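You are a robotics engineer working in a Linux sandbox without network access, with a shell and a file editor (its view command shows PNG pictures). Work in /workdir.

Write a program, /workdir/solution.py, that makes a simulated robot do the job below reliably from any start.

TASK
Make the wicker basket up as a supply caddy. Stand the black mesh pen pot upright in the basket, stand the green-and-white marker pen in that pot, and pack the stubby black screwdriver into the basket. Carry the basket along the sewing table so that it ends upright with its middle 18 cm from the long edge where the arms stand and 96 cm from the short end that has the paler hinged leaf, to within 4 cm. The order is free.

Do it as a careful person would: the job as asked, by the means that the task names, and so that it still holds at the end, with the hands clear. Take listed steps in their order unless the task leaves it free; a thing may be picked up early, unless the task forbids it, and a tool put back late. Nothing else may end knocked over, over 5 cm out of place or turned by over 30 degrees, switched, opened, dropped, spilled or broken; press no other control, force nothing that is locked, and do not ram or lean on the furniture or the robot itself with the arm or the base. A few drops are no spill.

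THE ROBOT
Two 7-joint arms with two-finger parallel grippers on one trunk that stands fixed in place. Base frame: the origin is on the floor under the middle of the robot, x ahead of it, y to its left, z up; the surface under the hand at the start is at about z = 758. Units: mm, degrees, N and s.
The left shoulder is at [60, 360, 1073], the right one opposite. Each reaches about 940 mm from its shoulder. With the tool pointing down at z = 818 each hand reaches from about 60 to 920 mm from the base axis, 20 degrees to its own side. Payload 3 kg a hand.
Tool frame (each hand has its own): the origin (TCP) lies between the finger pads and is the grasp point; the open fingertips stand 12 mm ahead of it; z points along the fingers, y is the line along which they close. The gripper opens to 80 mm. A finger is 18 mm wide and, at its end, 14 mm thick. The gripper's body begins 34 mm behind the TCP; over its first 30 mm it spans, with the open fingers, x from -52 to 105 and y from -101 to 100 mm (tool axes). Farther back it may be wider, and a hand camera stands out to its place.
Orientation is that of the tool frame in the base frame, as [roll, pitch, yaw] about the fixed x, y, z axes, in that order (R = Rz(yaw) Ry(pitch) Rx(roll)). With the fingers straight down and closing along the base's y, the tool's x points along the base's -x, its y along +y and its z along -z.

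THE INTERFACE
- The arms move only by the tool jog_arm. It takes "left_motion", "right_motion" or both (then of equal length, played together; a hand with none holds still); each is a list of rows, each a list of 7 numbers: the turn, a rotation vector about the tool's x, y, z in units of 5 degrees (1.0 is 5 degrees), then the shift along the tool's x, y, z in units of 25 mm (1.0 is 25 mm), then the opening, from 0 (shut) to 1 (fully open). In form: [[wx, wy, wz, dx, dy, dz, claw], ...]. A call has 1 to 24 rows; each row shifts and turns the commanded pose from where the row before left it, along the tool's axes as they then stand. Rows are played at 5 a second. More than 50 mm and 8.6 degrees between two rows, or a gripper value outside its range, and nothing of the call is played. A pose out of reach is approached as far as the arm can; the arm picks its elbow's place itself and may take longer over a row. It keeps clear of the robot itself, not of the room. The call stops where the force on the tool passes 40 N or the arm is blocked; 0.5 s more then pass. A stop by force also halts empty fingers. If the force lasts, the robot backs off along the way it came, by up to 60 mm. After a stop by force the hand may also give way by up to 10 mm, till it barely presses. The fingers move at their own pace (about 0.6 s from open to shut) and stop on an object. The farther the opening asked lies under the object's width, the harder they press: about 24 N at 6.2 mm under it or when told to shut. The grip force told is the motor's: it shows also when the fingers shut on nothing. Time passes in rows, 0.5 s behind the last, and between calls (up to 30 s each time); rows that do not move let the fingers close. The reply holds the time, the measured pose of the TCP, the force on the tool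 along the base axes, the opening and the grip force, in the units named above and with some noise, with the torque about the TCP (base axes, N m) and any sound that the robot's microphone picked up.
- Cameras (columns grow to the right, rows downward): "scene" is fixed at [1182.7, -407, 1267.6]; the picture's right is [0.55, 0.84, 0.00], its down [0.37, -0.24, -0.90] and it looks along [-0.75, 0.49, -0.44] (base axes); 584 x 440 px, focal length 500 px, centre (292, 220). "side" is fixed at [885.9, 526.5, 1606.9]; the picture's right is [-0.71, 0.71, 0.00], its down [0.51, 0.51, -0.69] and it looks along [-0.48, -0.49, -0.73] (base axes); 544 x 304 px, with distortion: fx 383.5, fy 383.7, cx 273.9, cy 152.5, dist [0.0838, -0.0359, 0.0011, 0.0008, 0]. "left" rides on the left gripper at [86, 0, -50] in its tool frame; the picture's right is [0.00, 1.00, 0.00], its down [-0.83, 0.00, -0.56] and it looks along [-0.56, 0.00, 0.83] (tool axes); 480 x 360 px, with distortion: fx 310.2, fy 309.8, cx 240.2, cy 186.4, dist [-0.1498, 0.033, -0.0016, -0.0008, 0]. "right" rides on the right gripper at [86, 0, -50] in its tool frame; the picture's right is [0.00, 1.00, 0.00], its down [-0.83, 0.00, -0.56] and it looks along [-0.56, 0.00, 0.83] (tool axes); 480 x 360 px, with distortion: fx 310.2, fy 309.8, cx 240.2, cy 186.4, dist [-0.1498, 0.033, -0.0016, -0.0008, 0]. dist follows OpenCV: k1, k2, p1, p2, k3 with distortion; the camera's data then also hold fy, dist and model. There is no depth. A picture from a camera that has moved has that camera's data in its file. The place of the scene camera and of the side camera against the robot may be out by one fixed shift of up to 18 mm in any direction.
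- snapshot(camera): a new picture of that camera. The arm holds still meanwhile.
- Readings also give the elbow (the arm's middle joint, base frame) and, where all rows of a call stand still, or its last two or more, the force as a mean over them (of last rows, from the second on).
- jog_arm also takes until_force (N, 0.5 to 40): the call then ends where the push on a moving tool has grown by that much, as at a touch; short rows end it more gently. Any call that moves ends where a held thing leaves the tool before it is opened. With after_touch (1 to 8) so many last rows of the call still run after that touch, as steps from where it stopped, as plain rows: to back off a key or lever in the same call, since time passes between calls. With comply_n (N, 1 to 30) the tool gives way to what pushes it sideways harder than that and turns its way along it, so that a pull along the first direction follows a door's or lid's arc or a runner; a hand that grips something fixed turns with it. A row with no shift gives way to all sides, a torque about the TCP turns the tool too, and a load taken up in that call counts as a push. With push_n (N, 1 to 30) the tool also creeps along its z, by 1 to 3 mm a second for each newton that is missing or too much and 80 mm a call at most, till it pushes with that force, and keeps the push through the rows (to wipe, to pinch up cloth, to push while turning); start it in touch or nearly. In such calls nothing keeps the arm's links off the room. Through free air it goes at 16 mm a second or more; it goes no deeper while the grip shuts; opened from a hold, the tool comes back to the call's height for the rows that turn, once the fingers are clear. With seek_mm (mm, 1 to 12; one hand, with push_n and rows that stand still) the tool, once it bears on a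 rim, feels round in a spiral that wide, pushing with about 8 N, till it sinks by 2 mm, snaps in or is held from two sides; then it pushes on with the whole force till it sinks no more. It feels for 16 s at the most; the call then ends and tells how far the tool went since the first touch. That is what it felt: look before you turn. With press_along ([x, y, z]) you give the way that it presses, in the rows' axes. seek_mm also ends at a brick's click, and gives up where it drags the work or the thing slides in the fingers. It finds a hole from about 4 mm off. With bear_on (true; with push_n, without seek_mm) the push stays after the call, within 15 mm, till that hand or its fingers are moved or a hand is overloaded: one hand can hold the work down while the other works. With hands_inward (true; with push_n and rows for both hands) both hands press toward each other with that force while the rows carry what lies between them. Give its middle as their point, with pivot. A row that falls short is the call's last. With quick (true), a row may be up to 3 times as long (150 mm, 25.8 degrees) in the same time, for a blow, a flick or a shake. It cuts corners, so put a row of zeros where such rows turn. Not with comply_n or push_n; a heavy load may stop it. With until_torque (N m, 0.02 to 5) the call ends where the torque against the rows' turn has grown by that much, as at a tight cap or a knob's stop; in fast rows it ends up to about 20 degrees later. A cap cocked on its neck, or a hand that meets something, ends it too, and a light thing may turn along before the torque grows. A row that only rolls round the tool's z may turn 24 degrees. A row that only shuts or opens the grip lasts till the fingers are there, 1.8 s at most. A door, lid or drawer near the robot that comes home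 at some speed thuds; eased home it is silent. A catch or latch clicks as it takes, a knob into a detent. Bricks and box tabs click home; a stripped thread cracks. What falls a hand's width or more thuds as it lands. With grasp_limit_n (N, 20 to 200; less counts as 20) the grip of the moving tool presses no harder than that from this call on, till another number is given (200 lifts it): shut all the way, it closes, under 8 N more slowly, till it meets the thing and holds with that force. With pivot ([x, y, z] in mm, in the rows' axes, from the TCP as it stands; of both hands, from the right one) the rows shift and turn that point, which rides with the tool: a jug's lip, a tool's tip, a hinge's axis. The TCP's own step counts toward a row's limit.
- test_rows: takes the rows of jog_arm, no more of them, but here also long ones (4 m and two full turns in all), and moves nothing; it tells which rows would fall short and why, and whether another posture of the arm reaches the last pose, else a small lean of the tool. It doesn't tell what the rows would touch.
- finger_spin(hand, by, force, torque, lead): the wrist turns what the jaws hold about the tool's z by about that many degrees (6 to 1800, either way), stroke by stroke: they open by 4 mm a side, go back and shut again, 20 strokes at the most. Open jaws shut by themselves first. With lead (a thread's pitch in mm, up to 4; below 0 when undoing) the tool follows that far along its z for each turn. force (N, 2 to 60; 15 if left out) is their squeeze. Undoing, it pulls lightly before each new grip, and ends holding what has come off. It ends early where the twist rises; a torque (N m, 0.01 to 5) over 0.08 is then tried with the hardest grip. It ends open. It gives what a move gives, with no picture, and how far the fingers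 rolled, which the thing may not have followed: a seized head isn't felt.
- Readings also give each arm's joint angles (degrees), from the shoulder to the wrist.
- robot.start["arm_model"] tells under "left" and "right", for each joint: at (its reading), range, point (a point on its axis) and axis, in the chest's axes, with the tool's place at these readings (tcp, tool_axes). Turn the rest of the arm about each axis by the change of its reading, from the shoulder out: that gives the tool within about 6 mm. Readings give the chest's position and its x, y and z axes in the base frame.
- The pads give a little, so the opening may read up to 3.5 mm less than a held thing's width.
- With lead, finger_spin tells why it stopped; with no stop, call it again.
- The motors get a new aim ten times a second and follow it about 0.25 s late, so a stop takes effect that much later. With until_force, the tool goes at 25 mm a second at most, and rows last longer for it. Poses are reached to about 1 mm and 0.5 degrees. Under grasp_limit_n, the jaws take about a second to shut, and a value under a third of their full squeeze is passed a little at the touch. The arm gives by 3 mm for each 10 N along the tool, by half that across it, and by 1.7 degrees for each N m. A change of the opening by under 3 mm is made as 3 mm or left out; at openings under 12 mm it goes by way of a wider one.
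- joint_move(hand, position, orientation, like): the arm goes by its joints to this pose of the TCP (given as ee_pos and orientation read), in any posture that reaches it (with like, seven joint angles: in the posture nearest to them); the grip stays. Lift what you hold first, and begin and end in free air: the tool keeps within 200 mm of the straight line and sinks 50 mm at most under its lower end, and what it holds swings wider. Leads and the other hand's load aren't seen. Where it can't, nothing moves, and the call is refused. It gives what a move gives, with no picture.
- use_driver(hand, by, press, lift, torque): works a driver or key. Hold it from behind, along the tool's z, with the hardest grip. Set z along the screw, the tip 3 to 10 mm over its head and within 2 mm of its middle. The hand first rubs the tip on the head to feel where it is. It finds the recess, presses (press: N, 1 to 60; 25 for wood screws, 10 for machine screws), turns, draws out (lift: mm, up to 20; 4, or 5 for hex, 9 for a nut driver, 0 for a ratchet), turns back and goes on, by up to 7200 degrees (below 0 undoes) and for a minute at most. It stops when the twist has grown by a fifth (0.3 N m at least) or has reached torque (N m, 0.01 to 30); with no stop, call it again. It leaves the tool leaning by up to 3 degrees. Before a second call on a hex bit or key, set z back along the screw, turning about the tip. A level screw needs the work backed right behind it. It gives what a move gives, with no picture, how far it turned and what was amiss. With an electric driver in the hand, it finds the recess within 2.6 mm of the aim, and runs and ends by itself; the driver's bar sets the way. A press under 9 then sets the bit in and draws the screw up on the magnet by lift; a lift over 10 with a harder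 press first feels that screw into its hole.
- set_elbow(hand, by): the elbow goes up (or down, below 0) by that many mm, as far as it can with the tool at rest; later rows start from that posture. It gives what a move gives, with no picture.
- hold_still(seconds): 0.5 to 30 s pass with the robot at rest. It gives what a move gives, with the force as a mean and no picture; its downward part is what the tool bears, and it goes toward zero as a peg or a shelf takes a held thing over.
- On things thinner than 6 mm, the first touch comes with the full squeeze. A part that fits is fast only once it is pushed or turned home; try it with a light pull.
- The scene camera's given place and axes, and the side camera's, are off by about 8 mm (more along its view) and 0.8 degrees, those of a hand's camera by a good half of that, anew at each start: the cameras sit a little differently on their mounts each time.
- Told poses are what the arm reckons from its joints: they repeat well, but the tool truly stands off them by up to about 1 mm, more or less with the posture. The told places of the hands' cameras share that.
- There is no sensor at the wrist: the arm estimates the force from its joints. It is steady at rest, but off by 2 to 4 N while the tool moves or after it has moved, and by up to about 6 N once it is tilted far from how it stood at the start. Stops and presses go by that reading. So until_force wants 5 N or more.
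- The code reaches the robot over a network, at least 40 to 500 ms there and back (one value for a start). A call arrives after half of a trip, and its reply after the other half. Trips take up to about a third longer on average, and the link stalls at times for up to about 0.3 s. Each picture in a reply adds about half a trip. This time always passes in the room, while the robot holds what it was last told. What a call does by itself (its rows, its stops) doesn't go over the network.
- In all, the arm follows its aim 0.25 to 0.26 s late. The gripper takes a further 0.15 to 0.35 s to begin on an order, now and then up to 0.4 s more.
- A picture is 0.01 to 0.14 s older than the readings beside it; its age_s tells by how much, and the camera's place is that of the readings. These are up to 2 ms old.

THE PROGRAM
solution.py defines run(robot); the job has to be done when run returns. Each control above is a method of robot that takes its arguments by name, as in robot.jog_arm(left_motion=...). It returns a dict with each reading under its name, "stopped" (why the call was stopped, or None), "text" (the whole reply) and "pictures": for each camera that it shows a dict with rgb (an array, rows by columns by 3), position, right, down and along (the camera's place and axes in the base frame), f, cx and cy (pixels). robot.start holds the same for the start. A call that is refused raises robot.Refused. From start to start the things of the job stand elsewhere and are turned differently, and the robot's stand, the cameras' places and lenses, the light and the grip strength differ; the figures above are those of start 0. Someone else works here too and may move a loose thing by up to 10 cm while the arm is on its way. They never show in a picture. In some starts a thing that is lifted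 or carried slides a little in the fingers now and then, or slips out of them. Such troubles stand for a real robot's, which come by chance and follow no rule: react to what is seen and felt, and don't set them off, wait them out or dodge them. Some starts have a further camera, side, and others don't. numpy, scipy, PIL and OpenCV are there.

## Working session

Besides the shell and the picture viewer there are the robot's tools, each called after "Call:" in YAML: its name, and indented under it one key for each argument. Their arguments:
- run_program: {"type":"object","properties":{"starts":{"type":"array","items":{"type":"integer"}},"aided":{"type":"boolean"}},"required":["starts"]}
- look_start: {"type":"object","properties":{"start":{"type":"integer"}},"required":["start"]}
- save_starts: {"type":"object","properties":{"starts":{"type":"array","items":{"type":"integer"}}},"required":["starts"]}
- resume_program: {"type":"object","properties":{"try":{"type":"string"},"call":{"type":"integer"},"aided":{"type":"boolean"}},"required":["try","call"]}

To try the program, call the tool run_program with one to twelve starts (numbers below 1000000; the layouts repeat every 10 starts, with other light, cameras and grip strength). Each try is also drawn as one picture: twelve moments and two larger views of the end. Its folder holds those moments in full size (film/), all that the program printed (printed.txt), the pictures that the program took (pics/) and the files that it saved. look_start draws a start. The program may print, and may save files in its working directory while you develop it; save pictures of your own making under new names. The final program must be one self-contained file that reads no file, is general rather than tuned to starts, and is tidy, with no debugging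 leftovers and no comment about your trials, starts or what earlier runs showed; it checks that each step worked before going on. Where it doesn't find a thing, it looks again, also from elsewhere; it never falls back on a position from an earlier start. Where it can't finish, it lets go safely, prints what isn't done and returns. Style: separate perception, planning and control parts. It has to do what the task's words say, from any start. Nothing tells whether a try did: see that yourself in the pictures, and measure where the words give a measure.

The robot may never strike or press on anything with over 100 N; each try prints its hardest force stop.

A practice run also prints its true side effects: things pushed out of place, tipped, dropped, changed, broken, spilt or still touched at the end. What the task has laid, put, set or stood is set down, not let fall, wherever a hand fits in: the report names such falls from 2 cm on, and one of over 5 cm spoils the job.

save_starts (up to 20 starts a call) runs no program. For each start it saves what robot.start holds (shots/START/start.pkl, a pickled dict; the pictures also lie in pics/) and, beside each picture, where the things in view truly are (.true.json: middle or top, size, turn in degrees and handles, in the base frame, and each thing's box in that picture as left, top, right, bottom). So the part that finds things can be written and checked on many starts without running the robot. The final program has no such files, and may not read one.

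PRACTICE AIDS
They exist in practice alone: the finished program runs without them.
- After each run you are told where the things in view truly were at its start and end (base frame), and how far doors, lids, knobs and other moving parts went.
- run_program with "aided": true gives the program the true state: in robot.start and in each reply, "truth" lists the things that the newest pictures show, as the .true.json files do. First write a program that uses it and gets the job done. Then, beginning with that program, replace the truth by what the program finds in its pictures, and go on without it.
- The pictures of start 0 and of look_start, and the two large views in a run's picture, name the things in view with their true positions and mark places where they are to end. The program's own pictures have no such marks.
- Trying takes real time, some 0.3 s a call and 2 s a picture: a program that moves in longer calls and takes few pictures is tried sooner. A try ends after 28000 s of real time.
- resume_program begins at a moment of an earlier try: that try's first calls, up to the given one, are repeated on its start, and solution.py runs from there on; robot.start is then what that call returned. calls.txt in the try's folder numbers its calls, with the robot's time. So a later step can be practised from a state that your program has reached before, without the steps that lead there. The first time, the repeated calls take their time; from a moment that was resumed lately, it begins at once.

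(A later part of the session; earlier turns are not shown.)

```bash
cd /workdir; cat dev/src/20_planning.py
```

```text
# ======================================================================================
# Planning: many hand poses are tried against a model of the scene and ranked by the room they leave
# ======================================================================================

ROOM_NEEDED, ROOM_AMPLE = 5.0, 22.0
GROUND_CREDIT = 20.0           # heights are known far better than places, so a hand may pass nearer the table
OPENING = {DRIVER: 64.0, POT: 40.0, MARKER: 48.0, BASKET: 44.0}        # on the way to a thing
RELEASE = {DRIVER: 52.0, POT: 28.0, MARKER: 40.0, BASKET: 40.0}
POT_GRIP_DEPTH, MARKER_GRIP_AT, RIM_GRIP_Z, RIM_GRIP_AT = 18.0, 47.0, TABLE_Z + 82.0, np.array([154.5, 104.5])
WALL_FLARE = 8.0
RESTING_HEIGHT = {**LYING_HEIGHT, POT: 0.0}
DRIVER_OFF_MIDDLE = 26.0       # as far along the basket as a hand fits in; the pot takes the other half
HEADINGS = np.arange(-60.0, 480.0, 15.0)


@dataclass(frozen=True, eq=False)
class Scene:
    table: Table
    things: dict

    def plus(self, *things):
        return replace(self, things={**self.things, **{thing.kind: thing for thing in things}})

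    def minus(self, *kinds):
        return replace(self, things={kind: thing for kind, thing in self.things.items() if kind not in kinds})

    def contents(self):
        """The things that are in the basket."""
        basket = self.things[BASKET]
        return [thing for kind, thing in self.things.items() if kind != BASKET and basket.covers(thing.origin)]

    def with_basket_at(self, basket):
        """The scene after the basket has gone there with all that is in it."""
        before, after = (np.r_[place.origin, heading_of(place.axis), 0, 0] for place in (self.things[BASKET], basket))
        return self.plus(basket, *(thing.seen_from(before).carried_to(after) for thing in self.contents()))

    def distance(self, points):
        return np.min([self.table.machine_distance(points)] + [thing.distance(points) for thing in self.things.values()], axis=0)

    def room_for_hand(self, poses, opening, touched=None):
        """Least distance of the hand from everything; its fingers may be at the touched thing."""
        spheres = hand_spheres(opening)
        centres = placed_spheres(spheres, poses)
        gaps = np.minimum(self.minus(touched).distance(centres),
                          centres[..., 2] - support_height(centres, self.things[BASKET]) + GROUND_CREDIT)
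        if touched in self.things:
            gaps = np.minimum(gaps, np.where(is_finger(spheres), np.inf, self.things[touched].distance(centres) + 8))
        return (gaps - spheres[:, 3]).min(axis=-1)

    def room_for_load(self, poses, load):
        spheres = load.spheres()
        return (self.distance(placed_spheres(spheres, poses)) - spheres[:, 3]).min(axis=-1)


@dataclass(frozen=True, eq=False)
class Option:
    """A pose for a hand, and the way along which it leaves that pose."""
    hand: str
    pose: np.ndarray
    merit: float
    way_out: np.ndarray

    def backed_off(self, distance):
        return shifted(self.pose, self.way_out * distance)


def reach_margin(hand, poses):
    """Roughly how far the arm is from its full stretch (mm) or its wrist from its stop (degrees)."""
    pointing = tool_axes(poses)[..., 2]
    flange = poses[..., :3] - WRIST_BEHIND * pointing - SHOULDER[hand]
    sideways = flange - (flange * pointing).sum(axis=-1, keepdims=True) * pointing
    stretch = length(flange - WRIST_OFFSET * normalised(sideways))
    twist = np.abs(poses[..., 3] - heading_of(flange) - (180 - 45 * SIDE[hand]))
    return np.min([ARM_STRETCH - stretch, stretch - ARM_FOLDED, WRIST_TWIST - twist], axis=0)


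def ease(hand, poses):
    """Zero for a posture well within the arm's range, and the lower the nearer it is to a limit."""
    return 0.25 * np.minimum(reach_margin(hand, poses) - 45, 0)


def ranked(hand, poses, room, liking, ways_out=UP):
    """The poses that have room and are in reach, the best first."""
    merit = np.minimum(room, ROOM_AMPLE) + ease(hand, poses) + liking
    usable = (room > ROOM_NEEDED) & (reach_margin(hand, poses) > 0)
    ways_out = np.broadcast_to(ways_out, (len(poses), 3))
    return [Option(hand, poses[i], merit[i], ways_out[i]) for i in np.argsort(-merit) if usable[i]]


def best_first(options):
    return sorted(options, key=lambda option: -option.merit)


def arm_gap(hand, poses, other_spheres):
    """Distance of the hand and its wrist, at each pose, from the other arm."""
    points = placed_spheres(grid([0], [0], [-50, -130, -WRIST_BEHIND]), poses)
    return (length(points[..., None, :] - other_spheres[:, :3]) - other_spheres[:, 3]).min(axis=(-1, -2)) - 110


def posed(points, headings, pitches, rolls=0.0):
    poses = np.zeros((len(headings), 6))
    poses[:, :3], poses[:, 3], poses[:, 4], poses[:, 5] = points, headings, pitches, rolls
    return poses


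def level_pitch(load):
    """The pitch of the hand at which a held pot is upright, or another held thing level."""
    slope = np.degrees(np.arctan2(load.axis[2], load.axis[0]))
    return wrapped(slope + 90) if load.kind == POT else wrapped(slope - 40, 180) + 40


def holding(load, points, headings, tilts=0.0):
    """Poses that bring the origin of what the hand holds to the points, so much tilted from its rest."""
    poses = posed(points, headings, level_pitch(load) + tilts)
    return shifted(poses, -tool_axes(poses) @ load.origin)


def plan_look(scene, hand, point, distance, near_heading=180.0):
    """Poses from which the hand's camera has the point in the clear part of its picture."""
    headings, pitches = grid(HEADINGS, CAMERA_TILT + np.arange(-32, 9, 8)).T
    poses = posed(point, headings, pitches)
    sight = np.radians(CAMERA_TILT - 6)
    poses = shifted(poses, -tool_axes(poses) @ (CAMERA_AT + distance * np.array([-np.sin(sight), 0, np.cos(sight)])))
    liking = -0.5 * np.abs(pitches - CAMERA_TILT + 6) - 0.04 * np.abs(headings - near_heading)
    return ranked(hand, poses, scene.room_for_hand(poses, FULL_OPENING) - 25, liking)


def plan_watch(scene, hand):
    """Poses on the hand's own side from which its camera sees into the basket, past the other hand."""
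    bearings, elevations, pitches = grid(np.arange(60, 131, 10) * SIDE[hand], [42, 48], [-20, -10, 0]).T
    slant = unit(bearings) * np.cos(np.radians(elevations))[:, None] + UP * np.sin(np.radians(elevations))[:, None]
    poses = posed(scene.things[BASKET].origin + UP * 50 + 480 * slant, bearings % 360, pitches)
    poses = shifted(poses, -tool_axes(poses) @ CAMERA_AT)
    liking = -0.1 * np.abs(np.abs(bearings) - 100) - 0.3 * np.abs(pitches + 90 - CAMERA_TILT - elevations - 5)
    return ranked(hand, poses, scene.room_for_hand(poses, FULL_OPENING) - 25, liking)


def grasp_candidates(thing, basket):
    """Poses at which the fingers would hold the thing well, how much each is liked, and the way to leave them."""
    if thing.kind == POT:
        mouth = thing.origin + thing.axis * (POT_HEIGHT - POT_GRIP_DEPTH)
        if thing.upright:
            headings, sides, pitches = grid(HEADINGS, [-90, 90], [-15, 0, 15]).T
            liking, way_out = -0.2 * np.abs(pitches) - 0.02 * np.abs(headings - 180), UP
        else:
            headings, sides, pitches = grid(heading_of(thing.axis) + np.arange(-180, 541, 360), [-90, 90], [45, 52]).T
            liking, way_out, mouth = 0.2 * pitches, normalised(thing.axis + 0.7 * UP), mouth - 4 * UP
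        return posed(mouth + unit(headings + sides) * (POT_RADIUS - POT_WALL / 2), headings, pitches), liking, way_out
    pitches = {DRIVER: [-15, 0, 10, 20], MARKER: [0, 15, 25, 32, 37]}[thing.kind]
    headings, pitches = grid(heading_of(thing.axis) + np.arange(-180, 721, 180), pitches).T
    if thing.kind == MARKER:
        points, liking = thing.origin - unit(headings) * MARKER_GRIP_AT, 0.6 * pitches
    else:
        points, liking = np.tile(thing.origin + 3 * thing.axis, (len(headings), 1)), np.zeros(len(headings))
    finger_drop = 12 * np.cos(np.radians(pitches)) + 9 * np.abs(np.sin(np.radians(pitches)))
    points[:, 2] = np.maximum(points[:, 2], support_height(thing.origin, basket) + finger_drop + 2.5)
    return posed(points, headings, pitches), liking, UP


def plan_grasp(scene, kind):
    """Ways to take the thing; one for the screwdriver also has to fit into the basket."""
    thing = scene.things[kind]
    poses, liking, way_out = grasp_candidates(thing, scene.things[BASKET])
    room = np.min([scene.room_for_hand(shifted(poses, way_out * distance), OPENING[kind], touched=kind)
                   for distance in (0, 40, 80)], axis=0)
    options = [option for hand in HANDS
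               for option in ranked(hand, poses, room, liking - 0.02 * length(thing.origin - SHOULDER[hand]), way_out)]
    if kind == DRIVER:
        places = [plan_packing(scene.minus(kind), option.hand, thing.seen_from(option.pose)) for option in options]
        options = [replace(option, merit=option.merit + place[0].merit) for option, place in zip(options, places) if place]
    return best_first(options)


def plan_correction(scene, kind, option):
    """The same grasp on the thing as it lies now, or None if that takes more than a small step."""
    poses = grasp_candidates(scene.things[kind], scene.things[BASKET])[0]
    pose = poses[length(poses - option.pose).argmin()]
    small = length(pose[:3] - option.pose[:3]) < 25 and length(pose[3:] - option.pose[3:]) < 15
    return replace(option, pose=pose) if small and scene.room_for_hand(pose, OPENING[kind], touched=kind) > 1 else None


def plan_packing(scene, hand, load):
    """Ways to set the screwdriver or the pot on the basket's floor."""
    basket = scene.things[BASKET]
    if load.kind == DRIVER:
        along, across, headings = grid([-DRIVER_OFF_MIDDLE, 0, DRIVER_OFF_MIDDLE], np.arange(-40, 41, 8),
                                       heading_of(basket.axis) + np.arange(-90, 631, 180)).T
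        liking = 1.5 * np.abs(along)
    else:
        along, across, headings = grid(np.arange(-80, 81, 8), [-32, -16, 0, 16, 32], HEADINGS[::2]).T
        liking = -0.35 * np.hypot(along, across) - 0.02 * np.abs(headings - 180)
    points = (basket.origin + np.outer(along, basket.axis) + np.outer(across, np.cross(UP, basket.axis))
              + UP * (BASKET_FLOOR + RESTING_HEIGHT[load.kind]))
    poses = holding(load, points, headings)
    room = np.minimum(scene.room_for_hand(poses, RELEASE[load.kind]), scene.room_for_load(poses, load))
    return ranked(hand, poses, room, liking - 0.02 * length(points - SHOULDER[hand]))


def plan_standing(scene, hand, load):
    """Ways to lower the marker into the pot, so that it comes to lean where no hand will have to be."""
    floor = scene.things[POT].origin + UP * POT_FLOOR
    depth, play = POT_HEIGHT - POT_FLOOR, POT_RADIUS - POT_WALL - CAP_RADIUS
    headings, leans = grid(HEADINGS, [8, 12, 16, 20]).T
    sway = depth / 2 * np.tan(np.radians(leans))
    feet = floor + unit(headings) * sway[:, None]
    rising = normalised(UP * depth - 2 * unit(headings) * sway[:, None])
    poses = holding(load, feet + rising * MARKER_HALF, headings, leans - 90)
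    room = np.minimum(scene.room_for_hand(poses, RELEASE[MARKER], touched=POT), play - sway + 3)

    def room_to_carry(heading):
        leaning = normalised(UP * depth - unit(heading) * (play + 12))
        later = scene.plus(Thing(MARKER, floor + unit(heading) * 12 + leaning * MARKER_HALF, leaning))
        carries = plan_carry(later, later.things[BASKET])
        return carries[0].merit if carries else -40.0

    prospects = {heading: room_to_carry(heading) for heading in set(headings % 360)}
    return ranked(hand, poses, room, [0.5 * prospects[heading % 360] for heading in headings], rising)


def plan_putting_down(scene, hand, load, near):
    """Ways to set a held thing on a free part of the table, where a hand can take it again with ease."""
    from_edge, from_end, headings = grid([100, 140, 180], np.arange(150, TABLE_LENGTH - 150, 50), HEADINGS[::2]).T
    points = scene.table.place(from_edge, from_end) + UP * RESTING_HEIGHT[load.kind]
    poses = holding(load, points, headings)
    room = np.minimum(scene.room_for_hand(poses, FULL_OPENING), scene.room_for_load(poses, load))
    room[scene.things[BASKET].covers(points)] = 0
    crowding = np.minimum(scene.distance(points + UP * 40) - 160, 0)
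    return ranked(hand, poses, room, 0.5 * crowding - 0.03 * length(points - near) - 0.05 * np.abs(headings - 180))


def moved_with(poses, before, after):
    """Where tool poses go that ride with the basket from one place to another."""
    turn = wrapped(heading_of(after.axis) - heading_of(before.axis))
    poses = np.array(poses, float)
    poses[..., :3] = after.origin + (poses[..., :3] - before.origin) @ Rotation.from_euler("z", turn, degrees=True).as_matrix().T
    poses[..., 3] += turn
    return poses


def carry_routes(poses, before, after):
    """Waypoints in step for the two hands, so that they keep their distance while the basket turns."""
    turn = wrapped(heading_of(after.axis) - heading_of(before.axis))
    count = int(max(length(after.origin - before.origin) / 8, abs(turn) / 1.5, 1)) + 1
    shares = (1 - np.cos(np.linspace(0, np.pi, count + 1)[1:])) / 2
    places = [replace(before, origin=before.origin + (after.origin - before.origin) * share,
                      axis=unit(heading_of(before.axis) + turn * share)) for share in shares]
    return {hand: [moved_with(pose, before, place) for place in places] for hand, pose in poses.items()}


@dataclass(frozen=True, eq=False)
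class Carry:
    """Where each hand takes the basket's rim, and where the basket goes."""
    grips: dict
    target: Thing
    merit: float


def plan_carry(scene, target):
    """Ways to carry the basket there, with the hands on opposite points of its rim."""
    basket = scene.things[BASKET]
    arrived = scene.with_basket_at(target)
    frame = np.stack([basket.axis, np.cross(UP, basket.axis)])
    holds = ([((RIM_GRIP_AT[0], offset), 0, offset) for offset in (0, -25, 25, -50, 50)]
             + [((offset, RIM_GRIP_AT[1]), 90, 40 + abs(offset) / 4) for offset in (-70, 70, -95, 95)])
    carries = []
    for place, facing, awkward in holds:
        offset, outward = np.array(place) @ frame, heading_of(basket.axis) + facing
        way = 1 if unit(outward)[1] > 0 else -1
        grips = {}
        for hand in HANDS:
            end = way * SIDE[hand]
            turns, laps = grid([-90, 90], [-360, 0, 360, 720]).T
            poses = posed(at_height(basket.origin + end * offset, RIM_GRIP_Z), outward + 90 - 90 * end + turns + laps,
                          0.0, np.sign(turns) * WALL_FLARE)
            later = moved_with(poses, basket, target)
            fitting = (reach_margin(hand, poses) > 0) & (reach_margin(hand, later) > 0)
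            poses, later = poses[fitting], later[fitting]
            if len(poses):
                room = np.minimum(scene.room_for_hand(poses, OPENING[BASKET], touched=BASKET),
                                  arrived.room_for_hand(later, OPENING[BASKET], touched=BASKET))
                grips[hand] = ranked(hand, poses, room, ease(hand, later) - 0.01 * np.abs(poses[:, 3] - 180))
        if all(grips.get(hand) for hand in HANDS):
            best = {hand: grips[hand][0] for hand in HANDS}
            carries.append(Carry(best, target, min(option.merit for option in best.values()) - 0.1 * abs(awkward)))
    return best_first(carries)


def plan_making_room(scene, kind):
    """The shortest carry of the basket after which a hand fits at the thing, or None."""
    basket = scene.things[BASKET]
    outside = [thing for thing in scene.things.values() if thing is not basket and thing not in scene.contents()]
    spheres = np.vstack([thing.spheres() for thing in outside])

    def gap(origin):
        return (box_distance(replace(basket, origin=origin).level_coordinates(spheres[:, :3]), BASKET_RIM) - spheres[:, 3]).min()

    shifts = at_height(grid(np.arange(-60, 61, 30), np.arange(-180, 181, 30)), 0.0)
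    best = None
    for shift in shifts[np.argsort(length(shifts))][1:]:
        target = replace(basket, origin=basket.origin + shift)
        depth = np.abs(np.stack([target.axis, np.cross(UP, target.axis)]) @ scene.table.inward) @ BASKET_FOOT
        on_table = depth < scene.table.coordinates(target.origin)[0] < MACHINE_FROM - 100 - depth
        passes = min(gap(basket.origin + shift * part) for part in (0.25, 0.5, 0.75)) > min(gap(basket.origin), 15) - 2
        if not (on_table and passes and gap(target.origin) > 25):
            continue
        arrived = scene.with_basket_at(target)
        grasps = plan_grasp(arrived, kind)
        carries = plan_carry(scene, target) if grasps else []
        if carries:
            room = arrived.room_for_hand(grasps[0].pose, OPENING[kind] + 30, touched=kind)
            merit = grasps[0].merit + min(room, ROOM_AMPLE) + carries[0].merit - 0.1 * length(shift)
            best = max(best or (merit, target), (merit, target), key=lambda entry: entry[0])


def plan_goal(scene, view):
    """The basket at its goal: square to the table, and a little aside where that keeps it off other things."""
    basket, table = scene.things[BASKET], scene.table
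    heading = heading_of(basket.axis) - wrapped(heading_of(basket.axis) - heading_of(table.inward), 90)
    shifts = grid(*[np.arange(-16, 17, 4)] * 2)
    shifts = shifts[length(shifts) <= 17]
    middles = table.place(*(shifts + GOAL).T)
    around = grid(np.arange(-180, 181, 4), np.arange(-130, 131, 4))
    weights = ramp(box_distance(around, BASKET_FOOT), 22, 2)
    points = middles[:, None] + around @ np.stack([unit(heading), unit(heading + 90)])
    clutter = ramp(clutter_at(view, points), 0.5, 0.9) * (table.coordinates(points)[0] > 10)
    return Thing(BASKET, middles[(clutter @ weights + 0.6 * length(shifts)).argmin()], unit(heading))


def interpolated(start, waypoints, step, turn):
    """Poses from the start through the waypoints, at most so far (mm) and so much turned (degrees) apart."""
    poses = [np.asarray(start, float)]
    for waypoint in waypoints:
        change = waypoint - poses[-1]
        count = int(np.ceil(max(length(change[:3]) / step, length(change[3:]) / turn, 1e-6)))
        poses.extend(np.linspace(poses[-1], waypoint, count + 1)[1:])
    return np.array(poses)


def plan_routes(scene, hand, start, end, load):
    """Lists of waypoints between two poses in free air, the lowest and most direct first."""
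    def room(poses):
        gaps = scene.room_for_hand(poses, OPENING[load.kind] if load else FULL_OPENING)
        return np.minimum(gaps, scene.room_for_load(poses, load)) if load else gaps

    wanted = min(ROOM_AMPLE, room(np.array([start, end])).min() - 2)
    twist = abs(end[3] - start[3])
    routes = []
    for z in np.arange(min(start[2], end[2]), TABLE_Z + 380, 30):
        first, last = (np.r_[pose[:2], max(pose[2], z), pose[3:]] for pose in (start, end))
        middle = (first + last) / 2
        middle[:2] += (SHOULDER[hand][:2] + [430, -100 * SIDE[hand]] - middle[:2]) * min(twist / 300, 0.6)
        middle[4:] *= 0.3
        for detour, waypoints in ((0, [first, last, end]), (40, [first, middle, last, end])):
            poses = interpolated(start, waypoints, 20, 10)
            strain = max(15 - reach_margin(hand, poses).min(), 0)
            routes.append((z + detour + 4 * strain + 100 * max(wanted - room(poses).min(), 0), waypoints))
    return [waypoints for _, waypoints in sorted(routes + [(np.inf, [end])], key=lambda route: route[0])]
```

```bash
cd /workdir; cat dev/src/30_control.py
```

```text
# ======================================================================================
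# Control: poses become rows for the arms; the replies are checked
# ======================================================================================

TRAVEL_STEP, LOADED_STEP, FEELING_STEP, TOUCHING_STEP = 36.0, 24.0, 5.0, 2.5     # mm a row
TURN_STEP, MOST_ROWS = 7.0, 24
TOUCH_FORCE = 6.0
HELD_WIDTH = {DRIVER: (24.0, 42.0), POT: (1.2, 10.0), MARKER: (12.0, 23.0), BASKET: (3.0, 22.0)}


def rows_through(poses, opening):
    """The rows of jog_arm that lead through the poses."""
    axes = tool_axes(poses)
    turns = Rotation.from_matrix(np.swapaxes(axes[:-1], 1, 2) @ axes[1:]).as_rotvec(degrees=True)
    shifts = np.einsum("nij,ni->nj", axes[:-1], np.diff(poses[:, :3], axis=0))
    return np.c_[turns / 5, shifts / 25, np.full(len(turns), opening / FULL_OPENING)].tolist()


class Rig:
    """The two arms with their grippers and cameras."""

    def __init__(self, robot):
        self.robot = robot
        self.readings = dict(robot.start)
        self.asked = {hand: FULL_OPENING for hand in HANDS}
        self.loads = {}        # hand -> what it holds, in its tool frame
        self.tints = {hand: wood_tint(robot.start["pictures"][hand]["rgb"]) for hand in HANDS}
        self.camera_shifts = {hand: [] for hand in HANDS}      # as found in each of its first pictures

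    def pose(self, hand):
        """The measured pose; the last joint tells how many times the heading has gone round."""
        position = np.array(self.readings[f"{hand}_ee_pos"], float)
        roll, pitch, yaw = self.readings[f"{hand}_orientation"]
        about = heading_of(position - SHOULDER[hand]) + 180 + SIDE[hand] * self.readings[f"{hand}_joint angles"][6]
        return np.r_[position, about + wrapped(yaw - about), -pitch, wrapped(roll - 180)]

    def opening(self, hand):
        return self.readings[f"{hand}_opening"]

    def holds(self, hand, kind):
        narrowest, widest = HELD_WIDTH[kind]
        return self.asked[hand] == 0 and narrowest <= self.opening(hand) <= widest

    def spheres(self, hand):
        """Rows of centre and radius for the hand, its arm and its load, in the base frame."""
        riding = hand_spheres(self.opening(hand))
        if hand in self.loads and self.loads[hand].kind != BASKET:
            riding = np.vstack([riding, self.loads[hand].spheres()])
        centres = placed_spheres(riding, self.pose(hand))
        wrist = self.pose(hand)[:3] - WRIST_BEHIND * tool_axes(self.pose(hand))[:, 2]
        forearm = np.linspace(wrist, self.readings[f"{hand}_elbow"], 7)
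        return np.vstack([np.c_[centres, riding[:, 3]], np.c_[forearm, np.full(len(forearm), 70.0)]])

    def view(self, hand, fresh=True):
        """A picture from the hand's camera, with the camera's place corrected and the robot masked out."""
        if fresh:
            self.readings.update(self.robot.snapshot(camera=hand))
        picture, pose, opening = self.readings["pictures"][hand], self.pose(hand), self.opening(hand)
        shifts = self.camera_shifts[hand]
        if len(shifts) < 5 and hand not in self.loads:
            shifts.append(find_camera_shift(View(picture, self.tints[hand]), pose, opening))
        fingers = hand_spheres(opening)
        fingers = fingers[is_finger(fingers)]
        own = np.c_[placed_spheres(fingers, pose), fingers[:, 3] + 1]
        return View(picture, self.tints[hand], tool_axes(pose) @ np.median(shifts, axis=0),
                    np.vstack([own, self.spheres(OTHER[hand]) + [0, 0, 0, 8]]))

    def reaches(self, hand, waypoints):
        """Whether the robot itself expects the hand to get through the waypoints."""
        poses = interpolated(self.pose(hand), waypoints, 150, 40)
        picks = np.unique(np.linspace(0, len(poses) - 1, MOST_ROWS + 1).round().astype(int))
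        try:
            verdict = self.robot.test_rows(**{f"{hand}_motion": rows_through(poses[picks], self.asked[hand])})
        except self.robot.Refused:
            return False
        return not any("fall short" in key for key in verdict)

    def play(self, rows, **options):
        """Play each hand's rows together; returns why they were stopped, or None."""
        count = max(len(sequence) for sequence in rows.values())
        padded = {hand: sequence + [[0.0] * 6 + sequence[-1][6:]] * (count - len(sequence)) for hand, sequence in rows.items()}
        for first in range(0, count, MOST_ROWS):
            try:
                reply = self.robot.jog_arm(**{f"{hand}_motion": sequence[first:first + MOST_ROWS]
                                              for hand, sequence in padded.items()}, **options)
            except self.robot.Refused as refusal:
                raise Setback(f"a move was refused: {refusal}") from refusal
            self.readings.update(reply)
            if reply["stopped"]:
                return reply["stopped"]
        return None

    def follow(self, routes, step, **options):
        """Move the hands through their waypoints; returns why they were stopped, or None."""
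        stopped = self.play({hand: rows_through(interpolated(self.pose(hand), waypoints, step, TURN_STEP), self.asked[hand])
                             for hand, waypoints in routes.items()}, **options)
        for hand, load in self.loads.items():
            if not self.holds(hand, load.kind):
                raise Setback(f"the {load.kind} has left the {hand} hand")
        return stopped

    def move(self, routes, step=None, **options):
        """Move through free air, and make sure that the hands have arrived."""
        step = step or (LOADED_STEP if any(hand in self.loads for hand in routes) else TRAVEL_STEP)
        stopped = self.follow(routes, step, **options)
        if stopped:
            raise Setback(f"a move was stopped: {stopped}")
        for hand, waypoints in routes.items():
            miss = self.pose(hand) - waypoints[-1]
            if length(miss[:3]) > 10 or length(miss[3:]) > 5:
                raise Setback(f"the {hand} hand fell short of its aim")

    def creep(self, routes):
        """Move slowly near things, and give up at any touch."""
        self.move(routes, FEELING_STEP, until_force=TOUCH_FORCE + 2)

    def feel(self, routes):
        """Move gently until something is touched; returns whether it was."""
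        return self.follow(routes, TOUCHING_STEP, until_force=TOUCH_FORCE) is not None

    def set_opening(self, hands, opening):
        for hand in hands:
            self.asked[hand] = opening
            self.loads.pop(hand, None)
        self.play({hand: [[0.0] * 6 + [opening / FULL_OPENING]] for hand in hands})

    def grip(self, hands, thing):
        """Shut the fingers on the thing and make sure that they hold something of its width."""
        self.set_opening(hands, 0.0)
        for hand in hands:
            if not self.holds(hand, thing.kind):
                raise Setback(f"the {hand} hand has missed the {thing.kind}")
        self.loads.update({hand: thing.seen_from(self.pose(hand)) for hand in hands})
```

```bash
cd /workdir; cat dev/src/40_task.py
```

```text
# ======================================================================================
# The job: looking, and the steps that put perception, planning and control together
# ======================================================================================

SURVEY_SPOTS = [((560, 560), (560, -400)), ((540, 250), (540, -680)), ((480, 760), (560, -120))]   # left and right camera
SURVEY_Z, SURVEY_PITCH = 1250.0, 25.0
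RESTING = {hand: np.array([400.0, 560.0 * SIDE[hand], 1100.0, 180.0, 0.0, 0.0]) for hand in HANDS}
HOVERS = {DRIVER: (125.0, 50.0), MARKER: (125.0, 50.0), POT: (110.0, 50.0), BASKET: (150.0, 55.0)}
LOOK_DISTANCE = {BASKET: 420.0, POT: 330.0, DRIVER: 300.0, MARKER: 300.0}
NEARBY = 130.0                 # a thing is first looked for this far round its last place
SAME_PLACE = 20.0
CARRY_LIFT = 38.0
CLEAR_Z, LOADED_CLEAR_Z = TABLE_Z + 135.0, TABLE_Z + 235.0     # a hand this high is above everything
MOST_TRIES, MOST_STEPS = 7, 30     # for one thing, and in all
STEPS = {DRIVER: "pack the screwdriver into the basket", POT: "stand the pen pot in the basket",
         MARKER: "stand the marker in the pot", BASKET: "carry the basket to its place"}


class Job:
    def __init__(self, robot):
        self.rig = Rig(robot)
        self.scene = None
        self.doubts = set()    # things that may no longer be where the scene has them
        self.tries = Counter()

    # ---- Getting about ----

    def travel(self, hand, pose, onward=()):
        """Take the hand to the pose if it can get there and through the onward poses; returns whether it went."""
        start = self.rig.pose(hand)
        for route in plan_routes(self.scene, hand, start, pose, self.rig.loads.get(hand))[:3]:
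            if arm_gap(hand, interpolated(start, [*route, *onward], 40, 20), self.rig.spheres(OTHER[hand])).min() < 30:
                self.rest(OTHER[hand])
            if self.rig.reaches(hand, [*route, *onward]):
                if hand not in self.rig.loads:
                    self.rig.asked[hand] = FULL_OPENING
                self.rig.move({hand: route})
                return True
        return False

    def rest(self, hand):
        """Take the hand out of the way, to its own side."""
        start = self.rig.pose(hand)
        if length(start - RESTING[hand]) > 10:
            routes = plan_routes(self.scene, hand, start, RESTING[hand], self.rig.loads.get(hand))
            self.rig.move({hand: routes[0]})

    def try_to_approach(self, options, distance):
        """Go to that distance from the best option that is within reach, and return it, or None."""
        for option in options[:12]:
            if self.travel(option.hand, option.backed_off(distance), [option.pose] if distance else []):
                return option
        return None

    def approach(self, options, distance):
        option = self.try_to_approach(options, distance)
        if not option:
            raise Setback("no pose that has room is within reach")
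        return option

    def free_hands(self):
        return [hand for hand in HANDS if hand not in self.rig.loads]

    # ---- Looking ----

    def look_at(self, point, distance):
        """A view from above of the point by a free hand, or None if no hand gets there."""
        options = [replace(option, merit=option.merit - 0.02 * length(option.pose[:3] - self.rig.pose(hand)[:3]))
                   for hand in self.free_hands()
                   for option in plan_look(self.scene, hand, point, distance, self.rig.pose(hand)[3])]
        option = self.try_to_approach(best_first(options), 0)
        return option and self.rig.view(option.hand)

    def surveys(self):
        """Views of the whole table from high up, a few at a time."""
        for spots in SURVEY_SPOTS:
            routes = {}
            for hand in self.free_hands():
                pose = np.r_[spots[HANDS.index(hand)], SURVEY_Z, 180.0, SURVEY_PITCH, 0.0]
                start = self.rig.pose(hand)
                routes[hand] = [shifted(start, UP * max(1060 - start[2], 0)), shifted(pose, -tool_axes(pose) @ CAMERA_AT)]
            self.rig.follow(routes, TRAVEL_STEP)
            yield [self.rig.view(hand) for hand in routes]

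    def get_bearings(self):
        """Find the table and the basket, and note where the small things seem to be."""
        views = [self.rig.view(hand, fresh=False) for hand in HANDS]
        for more in self.surveys():
            views += more
            table = find_table(views[2:])
            basket = table and max((find_basket(view, table.spots(20), ALL_ROUND) for view in views), key=sureness)
            if basket and sureness(basket) > 0:
                break
        else:
            raise Setback("the table's corner or the basket is nowhere to be seen")
        self.scene = Scene(table, {BASKET: basket})
        self.doubts = {BASKET}
        for kind in (POT, DRIVER, MARKER):
            thing = max((find_thing(view, kind, table.spots(7), self.scene.things) for view in views), key=sureness)
            if sureness(thing) > 0:
                self.scene = self.scene.plus(thing)
            else:
                self.doubts.add(kind)

    def sight(self, view, kind, around=None):
        """Look for the thing in the view, near its last place; if it is there, put it into the scene."""
        if around is None and kind not in self.scene.things:
            return False
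        known = self.scene.things.get(kind)
        thing = find_near(view, kind, known.origin if around is None else around, NEARBY, self.scene.table, self.scene.things)
        if sureness(thing) <= 0:
            return False
        self.scene = self.scene.with_basket_at(thing) if kind == BASKET else self.scene.plus(thing)
        return True

    def locate(self, kind):
        """Find the thing close up: where it was, else anywhere on the table. Returns the view that shows it, or None."""
        def hints():
            basket = self.scene.things[BASKET]
            if kind in self.scene.things:
                yield self.scene.things[kind].origin, LOOK_DISTANCE[kind]
                yield self.scene.things[kind].origin, LOOK_DISTANCE[kind] + 100
            for views in self.surveys():
                guesses = [find_thing(view, kind, self.scene.table.spots(7), self.scene.things) for view in views]
                yield from ((guess.origin, LOOK_DISTANCE[kind]) for guess in sorted(guesses, key=sureness, reverse=True)
                            if sureness(guess) > -0.1)
            for along, across in ((0, 0), (0, 1), (0, -1), (1, 0), (-1, 0)):
                yield basket.origin + BASKET_RIM * [along, across] @ [basket.axis, np.cross(UP, basket.axis)], LOOK_DISTANCE[kind]

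        for point, distance in hints():
            view = self.look_at(at_height(point, TABLE_Z), distance)
            if view and self.sight(view, kind, point):
                return view
        return None

    def review(self):
        """Find again whatever may have moved; a small thing that is not found is left out of the scene."""
        view = None
        for kind in (BASKET, POT, DRIVER, MARKER):
            if kind in self.doubts and not (view and self.sight(view, kind)):
                view = self.locate(kind)
                if not view and kind == BASKET:
                    raise Setback("the basket is nowhere to be seen")
                if not view:
                    self.scene = self.scene.minus(kind)
            self.doubts.discard(kind)

    def watch(self, hand):
        """Have the hand stand by with the basket in its camera's sight."""
        options = plan_watch(self.scene, hand)
        if not any(length(option.pose - self.rig.pose(hand)) < 40 for option in options[:12]):
            self.approach(options, 0)

    def undisturbed(self, hand, kinds):
        """Whether the watching hand sees the things where the scene has them; if not, the scene follows."""
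        view, before = self.rig.view(hand), self.scene
        for kind in kinds:
            if self.sight(view, kind) and displacement(before.things[kind], self.scene.things[kind]) > SAME_PLACE:
                return False
            self.scene = before
        return True

    # ---- Steps ----

    def pick_up(self, kind):
        """Take the thing, following it with the hand's camera on the way down. Returns the hand."""
        self.doubts.add(kind)
        high, low = HOVERS[kind]
        options = plan_grasp(self.scene, kind)
        self.watch(OTHER[options[0].hand])
        option = self.approach(options, high)
        hand = option.hand
        self.rig.set_opening([hand], OPENING[kind])
        for distance, next_distance in ((high, low), (low, 0.0)):
            if not self.sight(self.rig.view(hand), kind):
                raise Setback(f"the {kind} is not where it was")
            option = plan_correction(self.scene, kind, option)
            if not option:
                raise Setback(f"the {kind} has been moved")
            self.rig.creep({hand: [option.backed_off(distance), option.backed_off(next_distance)]})
        self.rig.grip([hand], self.scene.things[kind])
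        self.scene = self.scene.minus(kind)
        option, width = replace(option, way_out=UP), self.rig.opening(hand)
        self.rig.creep({hand: [option.backed_off(25)]})
        if abs(self.rig.opening(hand) - width) > 2.5:
            self.set_down(option)
            raise Setback(f"the {kind} did not sit firmly in the fingers")
        self.rig.move({hand: [option.backed_off(high)]})
        return hand

    def set_down(self, option):
        """Lower the load the last of its way, till it rests; then let go and back off."""
        hand, load = option.hand, self.rig.loads[option.hand]
        self.rig.creep({hand: [option.backed_off(22)]})
        self.rig.feel({hand: [option.backed_off(-12)]})
        pose = self.rig.pose(hand)
        if (pose[:3] - option.pose[:3]) @ option.way_out > 17:
            raise Setback(f"the {load.kind} has met something on its way down")
        self.scene = self.scene.plus(load.carried_to(option.pose))
        self.rig.set_opening([hand], RELEASE[load.kind])
        self.rig.creep({hand: [shifted(pose, UP * 45)]})
        self.rig.move({hand: [shifted(pose, UP * 125)]})

    def put_down(self, hand):
        """Set the hand's load on a free part of the table."""
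        options = plan_putting_down(self.scene, hand, self.rig.loads[hand], self.rig.pose(hand)[:3])
        self.set_down(self.approach(options, 60))

    def put_in(self, hand, plan, watched):
        """Bring the load to where the plan has it, while the other hand watches that the place stays put."""
        self.doubts.update(watched)
        self.watch(OTHER[hand])
        for _ in range(4):
            self.undisturbed(OTHER[hand], watched)
            self.sits_as_before(hand)
            option = self.approach(plan(self.scene, hand, self.rig.loads[hand]), 125)
            if self.undisturbed(OTHER[hand], watched):
                self.rig.creep({hand: [option.backed_off(100)]})
                if self.sits_as_before(hand) and self.undisturbed(OTHER[hand], watched):
                    return self.set_down(option)
                self.rig.move({hand: [option.backed_off(125)]})
        raise Setback("things do not keep still")

    def sits_as_before(self, hand):
        """Whether a marker has stayed put in the fingers; the load is noted as it sits now."""
        before = self.rig.loads[hand]
        if before.kind != MARKER:
            return True
        now = find_held_marker(self.rig.view(hand), self.rig.pose(hand), before)
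        if now.score < SURE["held marker"]:
            raise Setback("the marker is not to be seen in the fingers")
        self.rig.loads[hand] = now
        return length(far_end(now) - far_end(before)) < 9

    def carry(self, target):
        """Take the basket by its rim with both hands and set it down at the target."""
        self.doubts.update([BASKET], (thing.kind for thing in self.scene.contents()))
        carries = plan_carry(self.scene, target)
        if not carries:
            raise Setback("there is no room to take the basket by its rim")
        grips, planned_for = carries[0].grips, self.scene.things[BASKET]
        high, low = HOVERS[BASKET]
        for hand in HANDS:
            self.approach([grips[hand]], high)
        self.rig.set_opening(HANDS, OPENING[BASKET])
        for next_height in (low, 0.0):
            if not rim_in_place([self.rig.view(hand) for hand in HANDS], planned_for):
                raise Setback("the basket is not where it was")
            self.rig.creep({hand: [grips[hand].backed_off(next_height)] for hand in HANDS})
        self.rig.grip(HANDS, planned_for)
        self.rig.move({hand: [shifted(self.rig.pose(hand), UP * CARRY_LIFT)] for hand in HANDS}, 6)
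        self.rig.move(carry_routes({hand: self.rig.pose(hand) for hand in HANDS}, planned_for, target))
        self.lower_basket()

    def lower_basket(self):
        """Lower each end of the basket that is held till it stands, let go and back off."""
        def down(hands):
            return {hand: [np.r_[at_height(self.rig.pose(hand), RIM_GRIP_Z - 8), self.rig.pose(hand)[3:]]] for hand in hands}

        holders = list(self.rig.loads)
        self.note_place(holders[0])
        self.rig.feel(down(holders))
        for hand in holders:
            if self.rig.pose(hand)[2] > RIM_GRIP_Z + 4:
                self.rig.feel(down([hand]))
        self.rig.set_opening(holders, RELEASE[BASKET])
        self.rig.creep({hand: [shifted(self.rig.pose(hand), UP * 45)] for hand in holders})
        self.rig.move({hand: [shifted(self.rig.pose(hand), UP * 100)] for hand in holders})

    def note_place(self, hand):
        """Put the hand's load into the scene, on the table right under where it is held."""
        thing = self.rig.loads[hand].carried_to(self.rig.pose(hand))
        thing = replace(thing, origin=at_height(thing.origin, TABLE_Z))
        if thing.kind == BASKET:
            self.scene = self.scene.with_basket_at(replace(thing, axis=unit(heading_of(thing.axis))))
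        else:
            self.scene = self.scene.plus(thing)

    def deliver(self):
        """Carry the basket to its goal, after a look at what lies there."""
        view = self.look_at(self.scene.table.place(GOAL[0] + 40, GOAL[1] + 60), 440)
        if not view:
            raise Setback("no camera gets a view of the basket's place")
        self.carry(plan_goal(self.scene, view))

    def make_room(self, kind):
        """Move the pot or the basket out of the way of a hand that is to take the thing."""
        packed = [thing.kind for thing in self.scene.contents()]
        if kind != POT and kind in packed and POT in packed and plan_grasp(self.scene, POT):
            return self.put_down(self.pick_up(POT))
        target = kind not in packed and plan_making_room(self.scene, kind)
        if not target:
            raise Setback(f"no hand fits at the {kind}")
        self.carry(target)

    def let_go(self):
        """Set down whatever is still held, and lift the hands off the work."""
        for hand, load in list(self.rig.loads.items()):
            if not self.rig.holds(hand, load.kind):
                self.note_place(hand)
                del self.rig.loads[hand]
        if any(load.kind == BASKET for load in self.rig.loads.values()):
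            self.lower_basket()
        for hand in HANDS:
            if hand not in self.rig.loads and self.rig.asked[hand] == 0:
                self.rig.set_opening([hand], OPENING[BASKET])
            pose = self.rig.pose(hand)
            clear = LOADED_CLEAR_Z if hand in self.rig.loads else CLEAR_Z
            if pose[2] < clear - 10:
                self.rig.follow({hand: [shifted(pose, UP * (clear - pose[2]))]}, 12)
        for hand in list(self.rig.loads):
            self.put_down(hand)

    def withdraw(self):
        """Leave the work with empty hands; a load that found no better place is lowered where it is."""
        for hand in list(self.rig.loads):
            pose = self.rig.pose(hand)
            with suppress(Setback):
                self.rig.feel({hand: [shifted(pose, UP * (TABLE_Z + 10 - pose[2]))]})
            self.rig.set_opening([hand], FULL_OPENING)
        for hand in HANDS if self.scene else ():
            with suppress(Setback):
                self.rest(hand)

    # ---- The whole ----

    def undone(self):
        """What is still to be done, by the scene as it was last seen, in the order of doing it."""
        if not self.scene:
            return list(STEPS)
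        packed = {thing.kind: thing for thing in self.scene.contents()}
        pot, marker = packed.get(POT), packed.get(MARKER)
        off_goal = length(np.array(self.scene.table.coordinates(self.scene.things[BASKET].origin)) - GOAL)
        done = {DRIVER: DRIVER in packed, POT: pot and pot.upright,
                MARKER: pot and marker and marker.upright, BASKET: off_goal < GOAL_SLACK}
        return [kind for kind in STEPS if kind in self.doubts or not done[kind]]

    def next_thing(self):
        """The thing to deal with next, or None if all is done or given up."""
        undone = self.undone()
        worth_trying = [kind for kind in undone if self.tries[kind] < MOST_TRIES and not (kind == MARKER and POT in undone)]
        return next(iter(worth_trying), None)

    def do_next_step(self):
        """Do the first thing that is still to be done; returns False if there is none."""
        self.let_go()
        if not self.scene:
            self.get_bearings()
        self.review()
        kind = self.next_thing()
        if not kind:
            return False
        self.tries[kind] += 1
        if kind == BASKET:
            self.deliver()
        elif kind not in self.scene.things and not self.locate(kind):
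            self.tries[kind] = MOST_TRIES
            raise Setback(f"the {kind} is nowhere to be seen")
        elif not plan_grasp(self.scene, kind):
            self.make_room(kind)
        elif kind == MARKER:
            self.put_in(self.pick_up(kind), plan_standing, [BASKET, POT])
        else:
            self.put_in(self.pick_up(kind), plan_packing, [BASKET])
        return True


def run(robot):
    job = Job(robot)
    for _ in range(MOST_STEPS):
        try:
            if not job.do_next_step():
                break
        except Setback as setback:
            print(f"Setback: {setback}.")
    job.withdraw()
    for kind in job.undone():
        print(f"Not done: {STEPS[kind]}.")
    if not job.undone():
        print("Done: the caddy is made up and stands at its place.")
```

```bash
cd /workdir; cat dev/harness.py; cat dev/exp_base.py; cat dev/e1.py; cat dev/build.sh dev/dg.sh dev/lg.sh dev/ed.py; ls runs tries 2>/dev/null | head -80; ls
```

```text
# ---------------- development harness (not part of the final program) ----------------
import pickle as _pickle, time as _time, traceback as _tb, builtins as _b, sys as _sys
np.set_printoptions(precision=1, suppress=True, linewidth=200)
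_log = open('log.txt', 'w')
_S = {'truth': {}, 'n': 0, 't': 0.0, 'view': 0}
_NAMES = {BASKET: 'finished-work basket', POT: 'pen pot', MARKER: 'marker pen', DRIVER: 'stubby screwdriver'}
def _L(*a):
    _log.write(('%3d %5.1f ' % (_S['n'], _S['t'])) + ' '.join(map(str, a)) + '\n'); _log.flush()
def print(*a):
    _L('PRINT', *a); _b.print('[%d]' % _S['n'], *a)
def _take(r):
    t = r.get('truth')
    if t:
        for x in (t['things'] if isinstance(t, dict) else t): _S['truth'][x['name']] = x
    _S['t'] = r.get('time', _S['t'])
def _true(kind):
    t = _S['truth'].get(_NAMES[kind])
    return t and (np.array(t['handles'][0] if kind == DRIVER else t['centre']), t['yaw'], t['tilt'])
def _desc(th):
    o = th.origin + (th.axis * 49 if th.kind == POT else 0)
    s = '%s score %.2f at %s hd %.0f el %.0f' % (th.kind, th.score, o, heading_of(th.axis), np.degrees(np.arcsin(np.clip(th.axis[2], -1, 1))))
    t = _true(th.kind)
    if t: s += ' ERR %s %.0f (tilt %s)' % ((o - t[0])[:2 if th.kind == BASKET else 3], 0 if th.kind == POT else wrapped(heading_of(th.axis) - t[1], 180), t[2])
    return s
class _Robot:
    def __init__(s, r): s._r = r; s.start = r.start; s.Refused = r.Refused; _take(r.start)
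    def __getattr__(s, name):
        def call(**kw):
            _S['n'] += 1
            r = getattr(s._r, name)(**kw); _take(r)
            if name == 'test_rows':
                if r['text'] != 'every row is in reach': _L('test', r['text'][:200])
            elif name == 'jog_arm':
                for h in HANDS:
                    if h + '_motion' in kw:
                        _L(' jog', h, len(kw[h + '_motion']), 'uf' if 'until_force' in kw else '', r[h + '_ee_pos'], r[h + '_orientation'], 'F', r[h + '_contact_force'], 'o', r[h + '_opening'], 'q7', r[h + '_joint angles'][6], ('STOP ' + r['stopped']) if r['stopped'] else '')
                if _S['truth']: _L('   true', [(k[:3], *map(str, _true(k))) for k in _NAMES if _true(k)])
                for k in r:
                    if 'sound' in k or 'hear' in k: _L('SOUND', k, r[k])
            return r
        return call
def _wrap(name, show):
    f = globals()[name]
    def g(*a, **k):
        t = _time.process_time(); r = f(*a, **k); _L(name, show(r, *a), '%.1fs' % (_time.process_time() - t)); return r
    globals()[name] = g
_wrap('find_thing', lambda r, v, *a: 'v%d ' % v._id + _desc(r))
_wrap('find_table', lambda r, *a: r and (r.corner, heading_of(r.inward), 'goal', r.place(*GOAL), _S['truth'].get('table front', {}).get('top')))
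_wrap('find_held_marker', lambda r, v, pose, e: 'v%d slope %.0f (%.0f) o %s (%s) ' % (v._id, level_pitch(r), level_pitch(e), r.origin, e.origin) + _desc(r.carried_to(pose)))
_wrap('rim_in_place', lambda r, *a: r)
_wrap('plan_goal', lambda r, sc, *a: (r.origin, heading_of(r.axis), np.array(sc.table.coordinates(r.origin))))
_wrap('find_camera_shift', lambda r, *a: r)
_view = Rig.view
def _view2(s, hand, fresh=True):
    v = _view(s, hand, fresh); _S['view'] += 1; v._id = _S['view']
    p = dict(s.readings['pictures'][hand]); p['rgb'] = cv2.imencode('.png', p['rgb'])[1]
    with open('views.pkl', 'ab') as f:
        _pickle.dump(dict(id=v._id, call=_S['n'], hand=hand, picture=p, tint=s.tints[hand], shift=np.median(s.camera_shifts[hand], axis=0), truth=dict(_S['truth']), caller=_sys._getframe(1).f_code.co_name,
                          readings={k: x for k, x in s.readings.items() if k.startswith(HANDS)}, loads={h: (l.kind, l.origin, l.axis) for h, l in s.loads.items()}), f)
    return v
Rig.view = _view2
for _m in ('pick_up', 'set_down', 'put_in', 'carry', 'locate', 'make_room', 'put_down', 'rest', 'watch', 'look_at', 'review'):
    def _mk(name, f):
        def g(s, *a):
            _L('>>', name, *[x if isinstance(x, (str, np.ndarray)) else x.pose if isinstance(x, Option) else x.origin if isinstance(x, Thing) else '' for x in a]); return f(s, *a)
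        return g
    if hasattr(Job, _m): setattr(Job, _m, _mk(_m, getattr(Job, _m)))
_run = run
def run(robot):
    try: _run(_Robot(robot))
    except Exception:
        _L(_tb.format_exc()); raise

def resumed_job(robot):
    start = dict(robot.start); pics = {}
    for h in HANDS:
        r = robot.snapshot(camera=h); pics.update(r["pictures"]); start.update(r)
    start["pictures"] = pics; robot.start = start
    return Job(robot)
def true_scene(tf):
    T = _S['truth']; b = T['finished-work basket']
    return Scene(Table(np.array([tf[0] - 180, tf[1] + 860, TABLE_Z]), unit(0.)), {BASKET: Thing(BASKET, at_height(b['centre'], TABLE_Z), unit(b['yaw']))})
def run(robot):
    job = resumed_job(robot); rig = job.rig
    job.scene = Scene(Table(np.array([430., 800, TABLE_Z]), unit(0.)), {BASKET: Thing(BASKET, np.array([610., 100, 758]), unit(90.))})
    rig.asked['left'] = 80
    c = np.array([586., 542, 798]); axis = unit(68.)
    job.scene = job.scene.plus(Thing(POT, c - 49 * axis, axis))
    for d, dist in (((0, 0, -40), 330), ((60, -60, -40), 400), ((-80, 0, -40), 260)):
        v = job.look_at(c + d, dist); job.sight(v, POT)
    h = 'left'
    g = np.r_[c + axis * 22 + UP * 14, 68, 0, 0]
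    job.travel(h, shifted(g, UP * 110)); job.sight(rig.view(h), POT)
    rig.creep({h: [shifted(g, UP * 55)]}); job.sight(rig.view(h), POT)
    print(rig.feel({h: [g]}), rig.pose(h))
    rig.view(h)
    rig.set_opening([h], 0); print('width', rig.opening(h), rig.readings['left_grasp_force'])
    rig.creep({h: [shifted(g, UP * 25)]}); print('width', rig.opening(h), _true(POT))
    for hd in (0, 30, 60, 90, 120, 180, 240, 270):
        for p in (70, 80, 90):
            print(hd, p, rig.reaches(h, [shifted(g, UP * 80), np.r_[560, 520, 900, hd, p, 0], np.r_[560, 520, 835, hd, p, 0]]), reach_margin(h, np.r_[560, 520, 835, hd, p, 0.]).round())
    rig.move({h: [shifted(g, UP * 60), np.r_[586, 540, 875, 68, 80, 0]]}, 20); print('width', rig.opening(h), _true(POT))
    print(rig.feel({h: [np.r_[586, 540, 820, 68, 80, 0]]}), rig.pose(h), rig.readings['left_joint angles'], _true(POT))
    rig.set_opening([h], 80); print(_true(POT))
    p = rig.pose(h); rig.creep({h: [shifted(p, -tool_axes(p)[:, 2] * 30)]}); print(_true(POT))
    rig.move({h: [shifted(rig.pose(h), UP * 120)]}); print(_true(POT))
#!/bin/bash
# build.sh [dev]  -> solution.py (with the logging harness appended when "dev" is given)
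cd /workdir
python3 - "$@" <<'P'
import glob, sys
parts=[open(f).read().rstrip('\n') for f in sorted(glob.glob('dev/src/[0-9]*.py'))]
text='\n\n\n'.join(parts)+'\n'
open('dev/sol.py','w').write(text)
if 'lib' in sys.argv: sys.exit()
if 'dev' in sys.argv: text+='\n\n'+open('dev/harness.py').read()
open('solution.py','w').write(text)
P
#!/bin/bash
# digest of a run's log
for r in "$@"; do echo "=== $r"; awk '$1>3 || /find_table/' /workdir/runs/$r/log.txt | grep -v '   true' | grep -v find_camera_shift | awk '!/ jog / || /STOP/' | sed 's/; the commanded pose.*//; s/the force on the tool changed by as much as was asked/touch/; s/stopped in //; s/find_thing //; s/np.float64//g; s/array//g; s/  */ /g' | cut -c1-${W:-190}; done
#!/bin/bash
# lg.sh RUN FROM TO [abbr regex for truth]: full log between calls
awk -v a=$2 -v b=$3 '$1+0>=a && $1+0<=b' /workdir/runs/$1/log.txt | grep -v find_camera_shift | sed "s/; the commanded pose.*//; s/the force on the tool changed by as much as was asked/touch/; s/stopped in //; s/find_thing //; s/np.float64//g; s/array//g; s/'//g; s/  */ /g" | python3 -c "
import sys,re
k='${4:-xxx}'; last=None
for l in sys.stdin:
    if ' true [' in l:
        m=' '.join(re.findall(r'\((?:%s), [^)]*\)'%k,l))
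        if m and m!=last: print('      ',m)
        last=m
    else: print(l.rstrip()[:${W:-200}])
"
def edit(p, *pairs):
    s=open(p).read()
    for a,b in pairs:
        assert s.count(a)==1, (s.count(a), a)
        s=s.replace(a,b)
    open(p,'w').write(s)
def between(p, a, b, new):
    s=open(p).read(); i=s.index(a); j=s.index(b,i) if b else len(s)
    open(p,'w').write(s[:i]+new+s[j:])
M,V,P,C,T=['/workdir/dev/src/'+n for n in ('00_models.py','10_perception.py','20_planning.py','30_control.py','40_task.py')]
runs:
002_start0
003_start4
004_start8
005_start1
005_start18
005_start5
005_start6
005_start7
005_start9
007_start1
008_start1
008_start8
009_start0
009_start2
009_start3
009_start4
009_start5
009_start6
009_start7
009_start9
010_start0
010_start3
010_start5
010_start6
011_start10
011_start11
011_start12
011_start13
011_start14
011_start15
011_start16
011_start17
011_start18
011_start19
012_start16
013_start16
dev
pics
runs
shots
solution.py
start0
```

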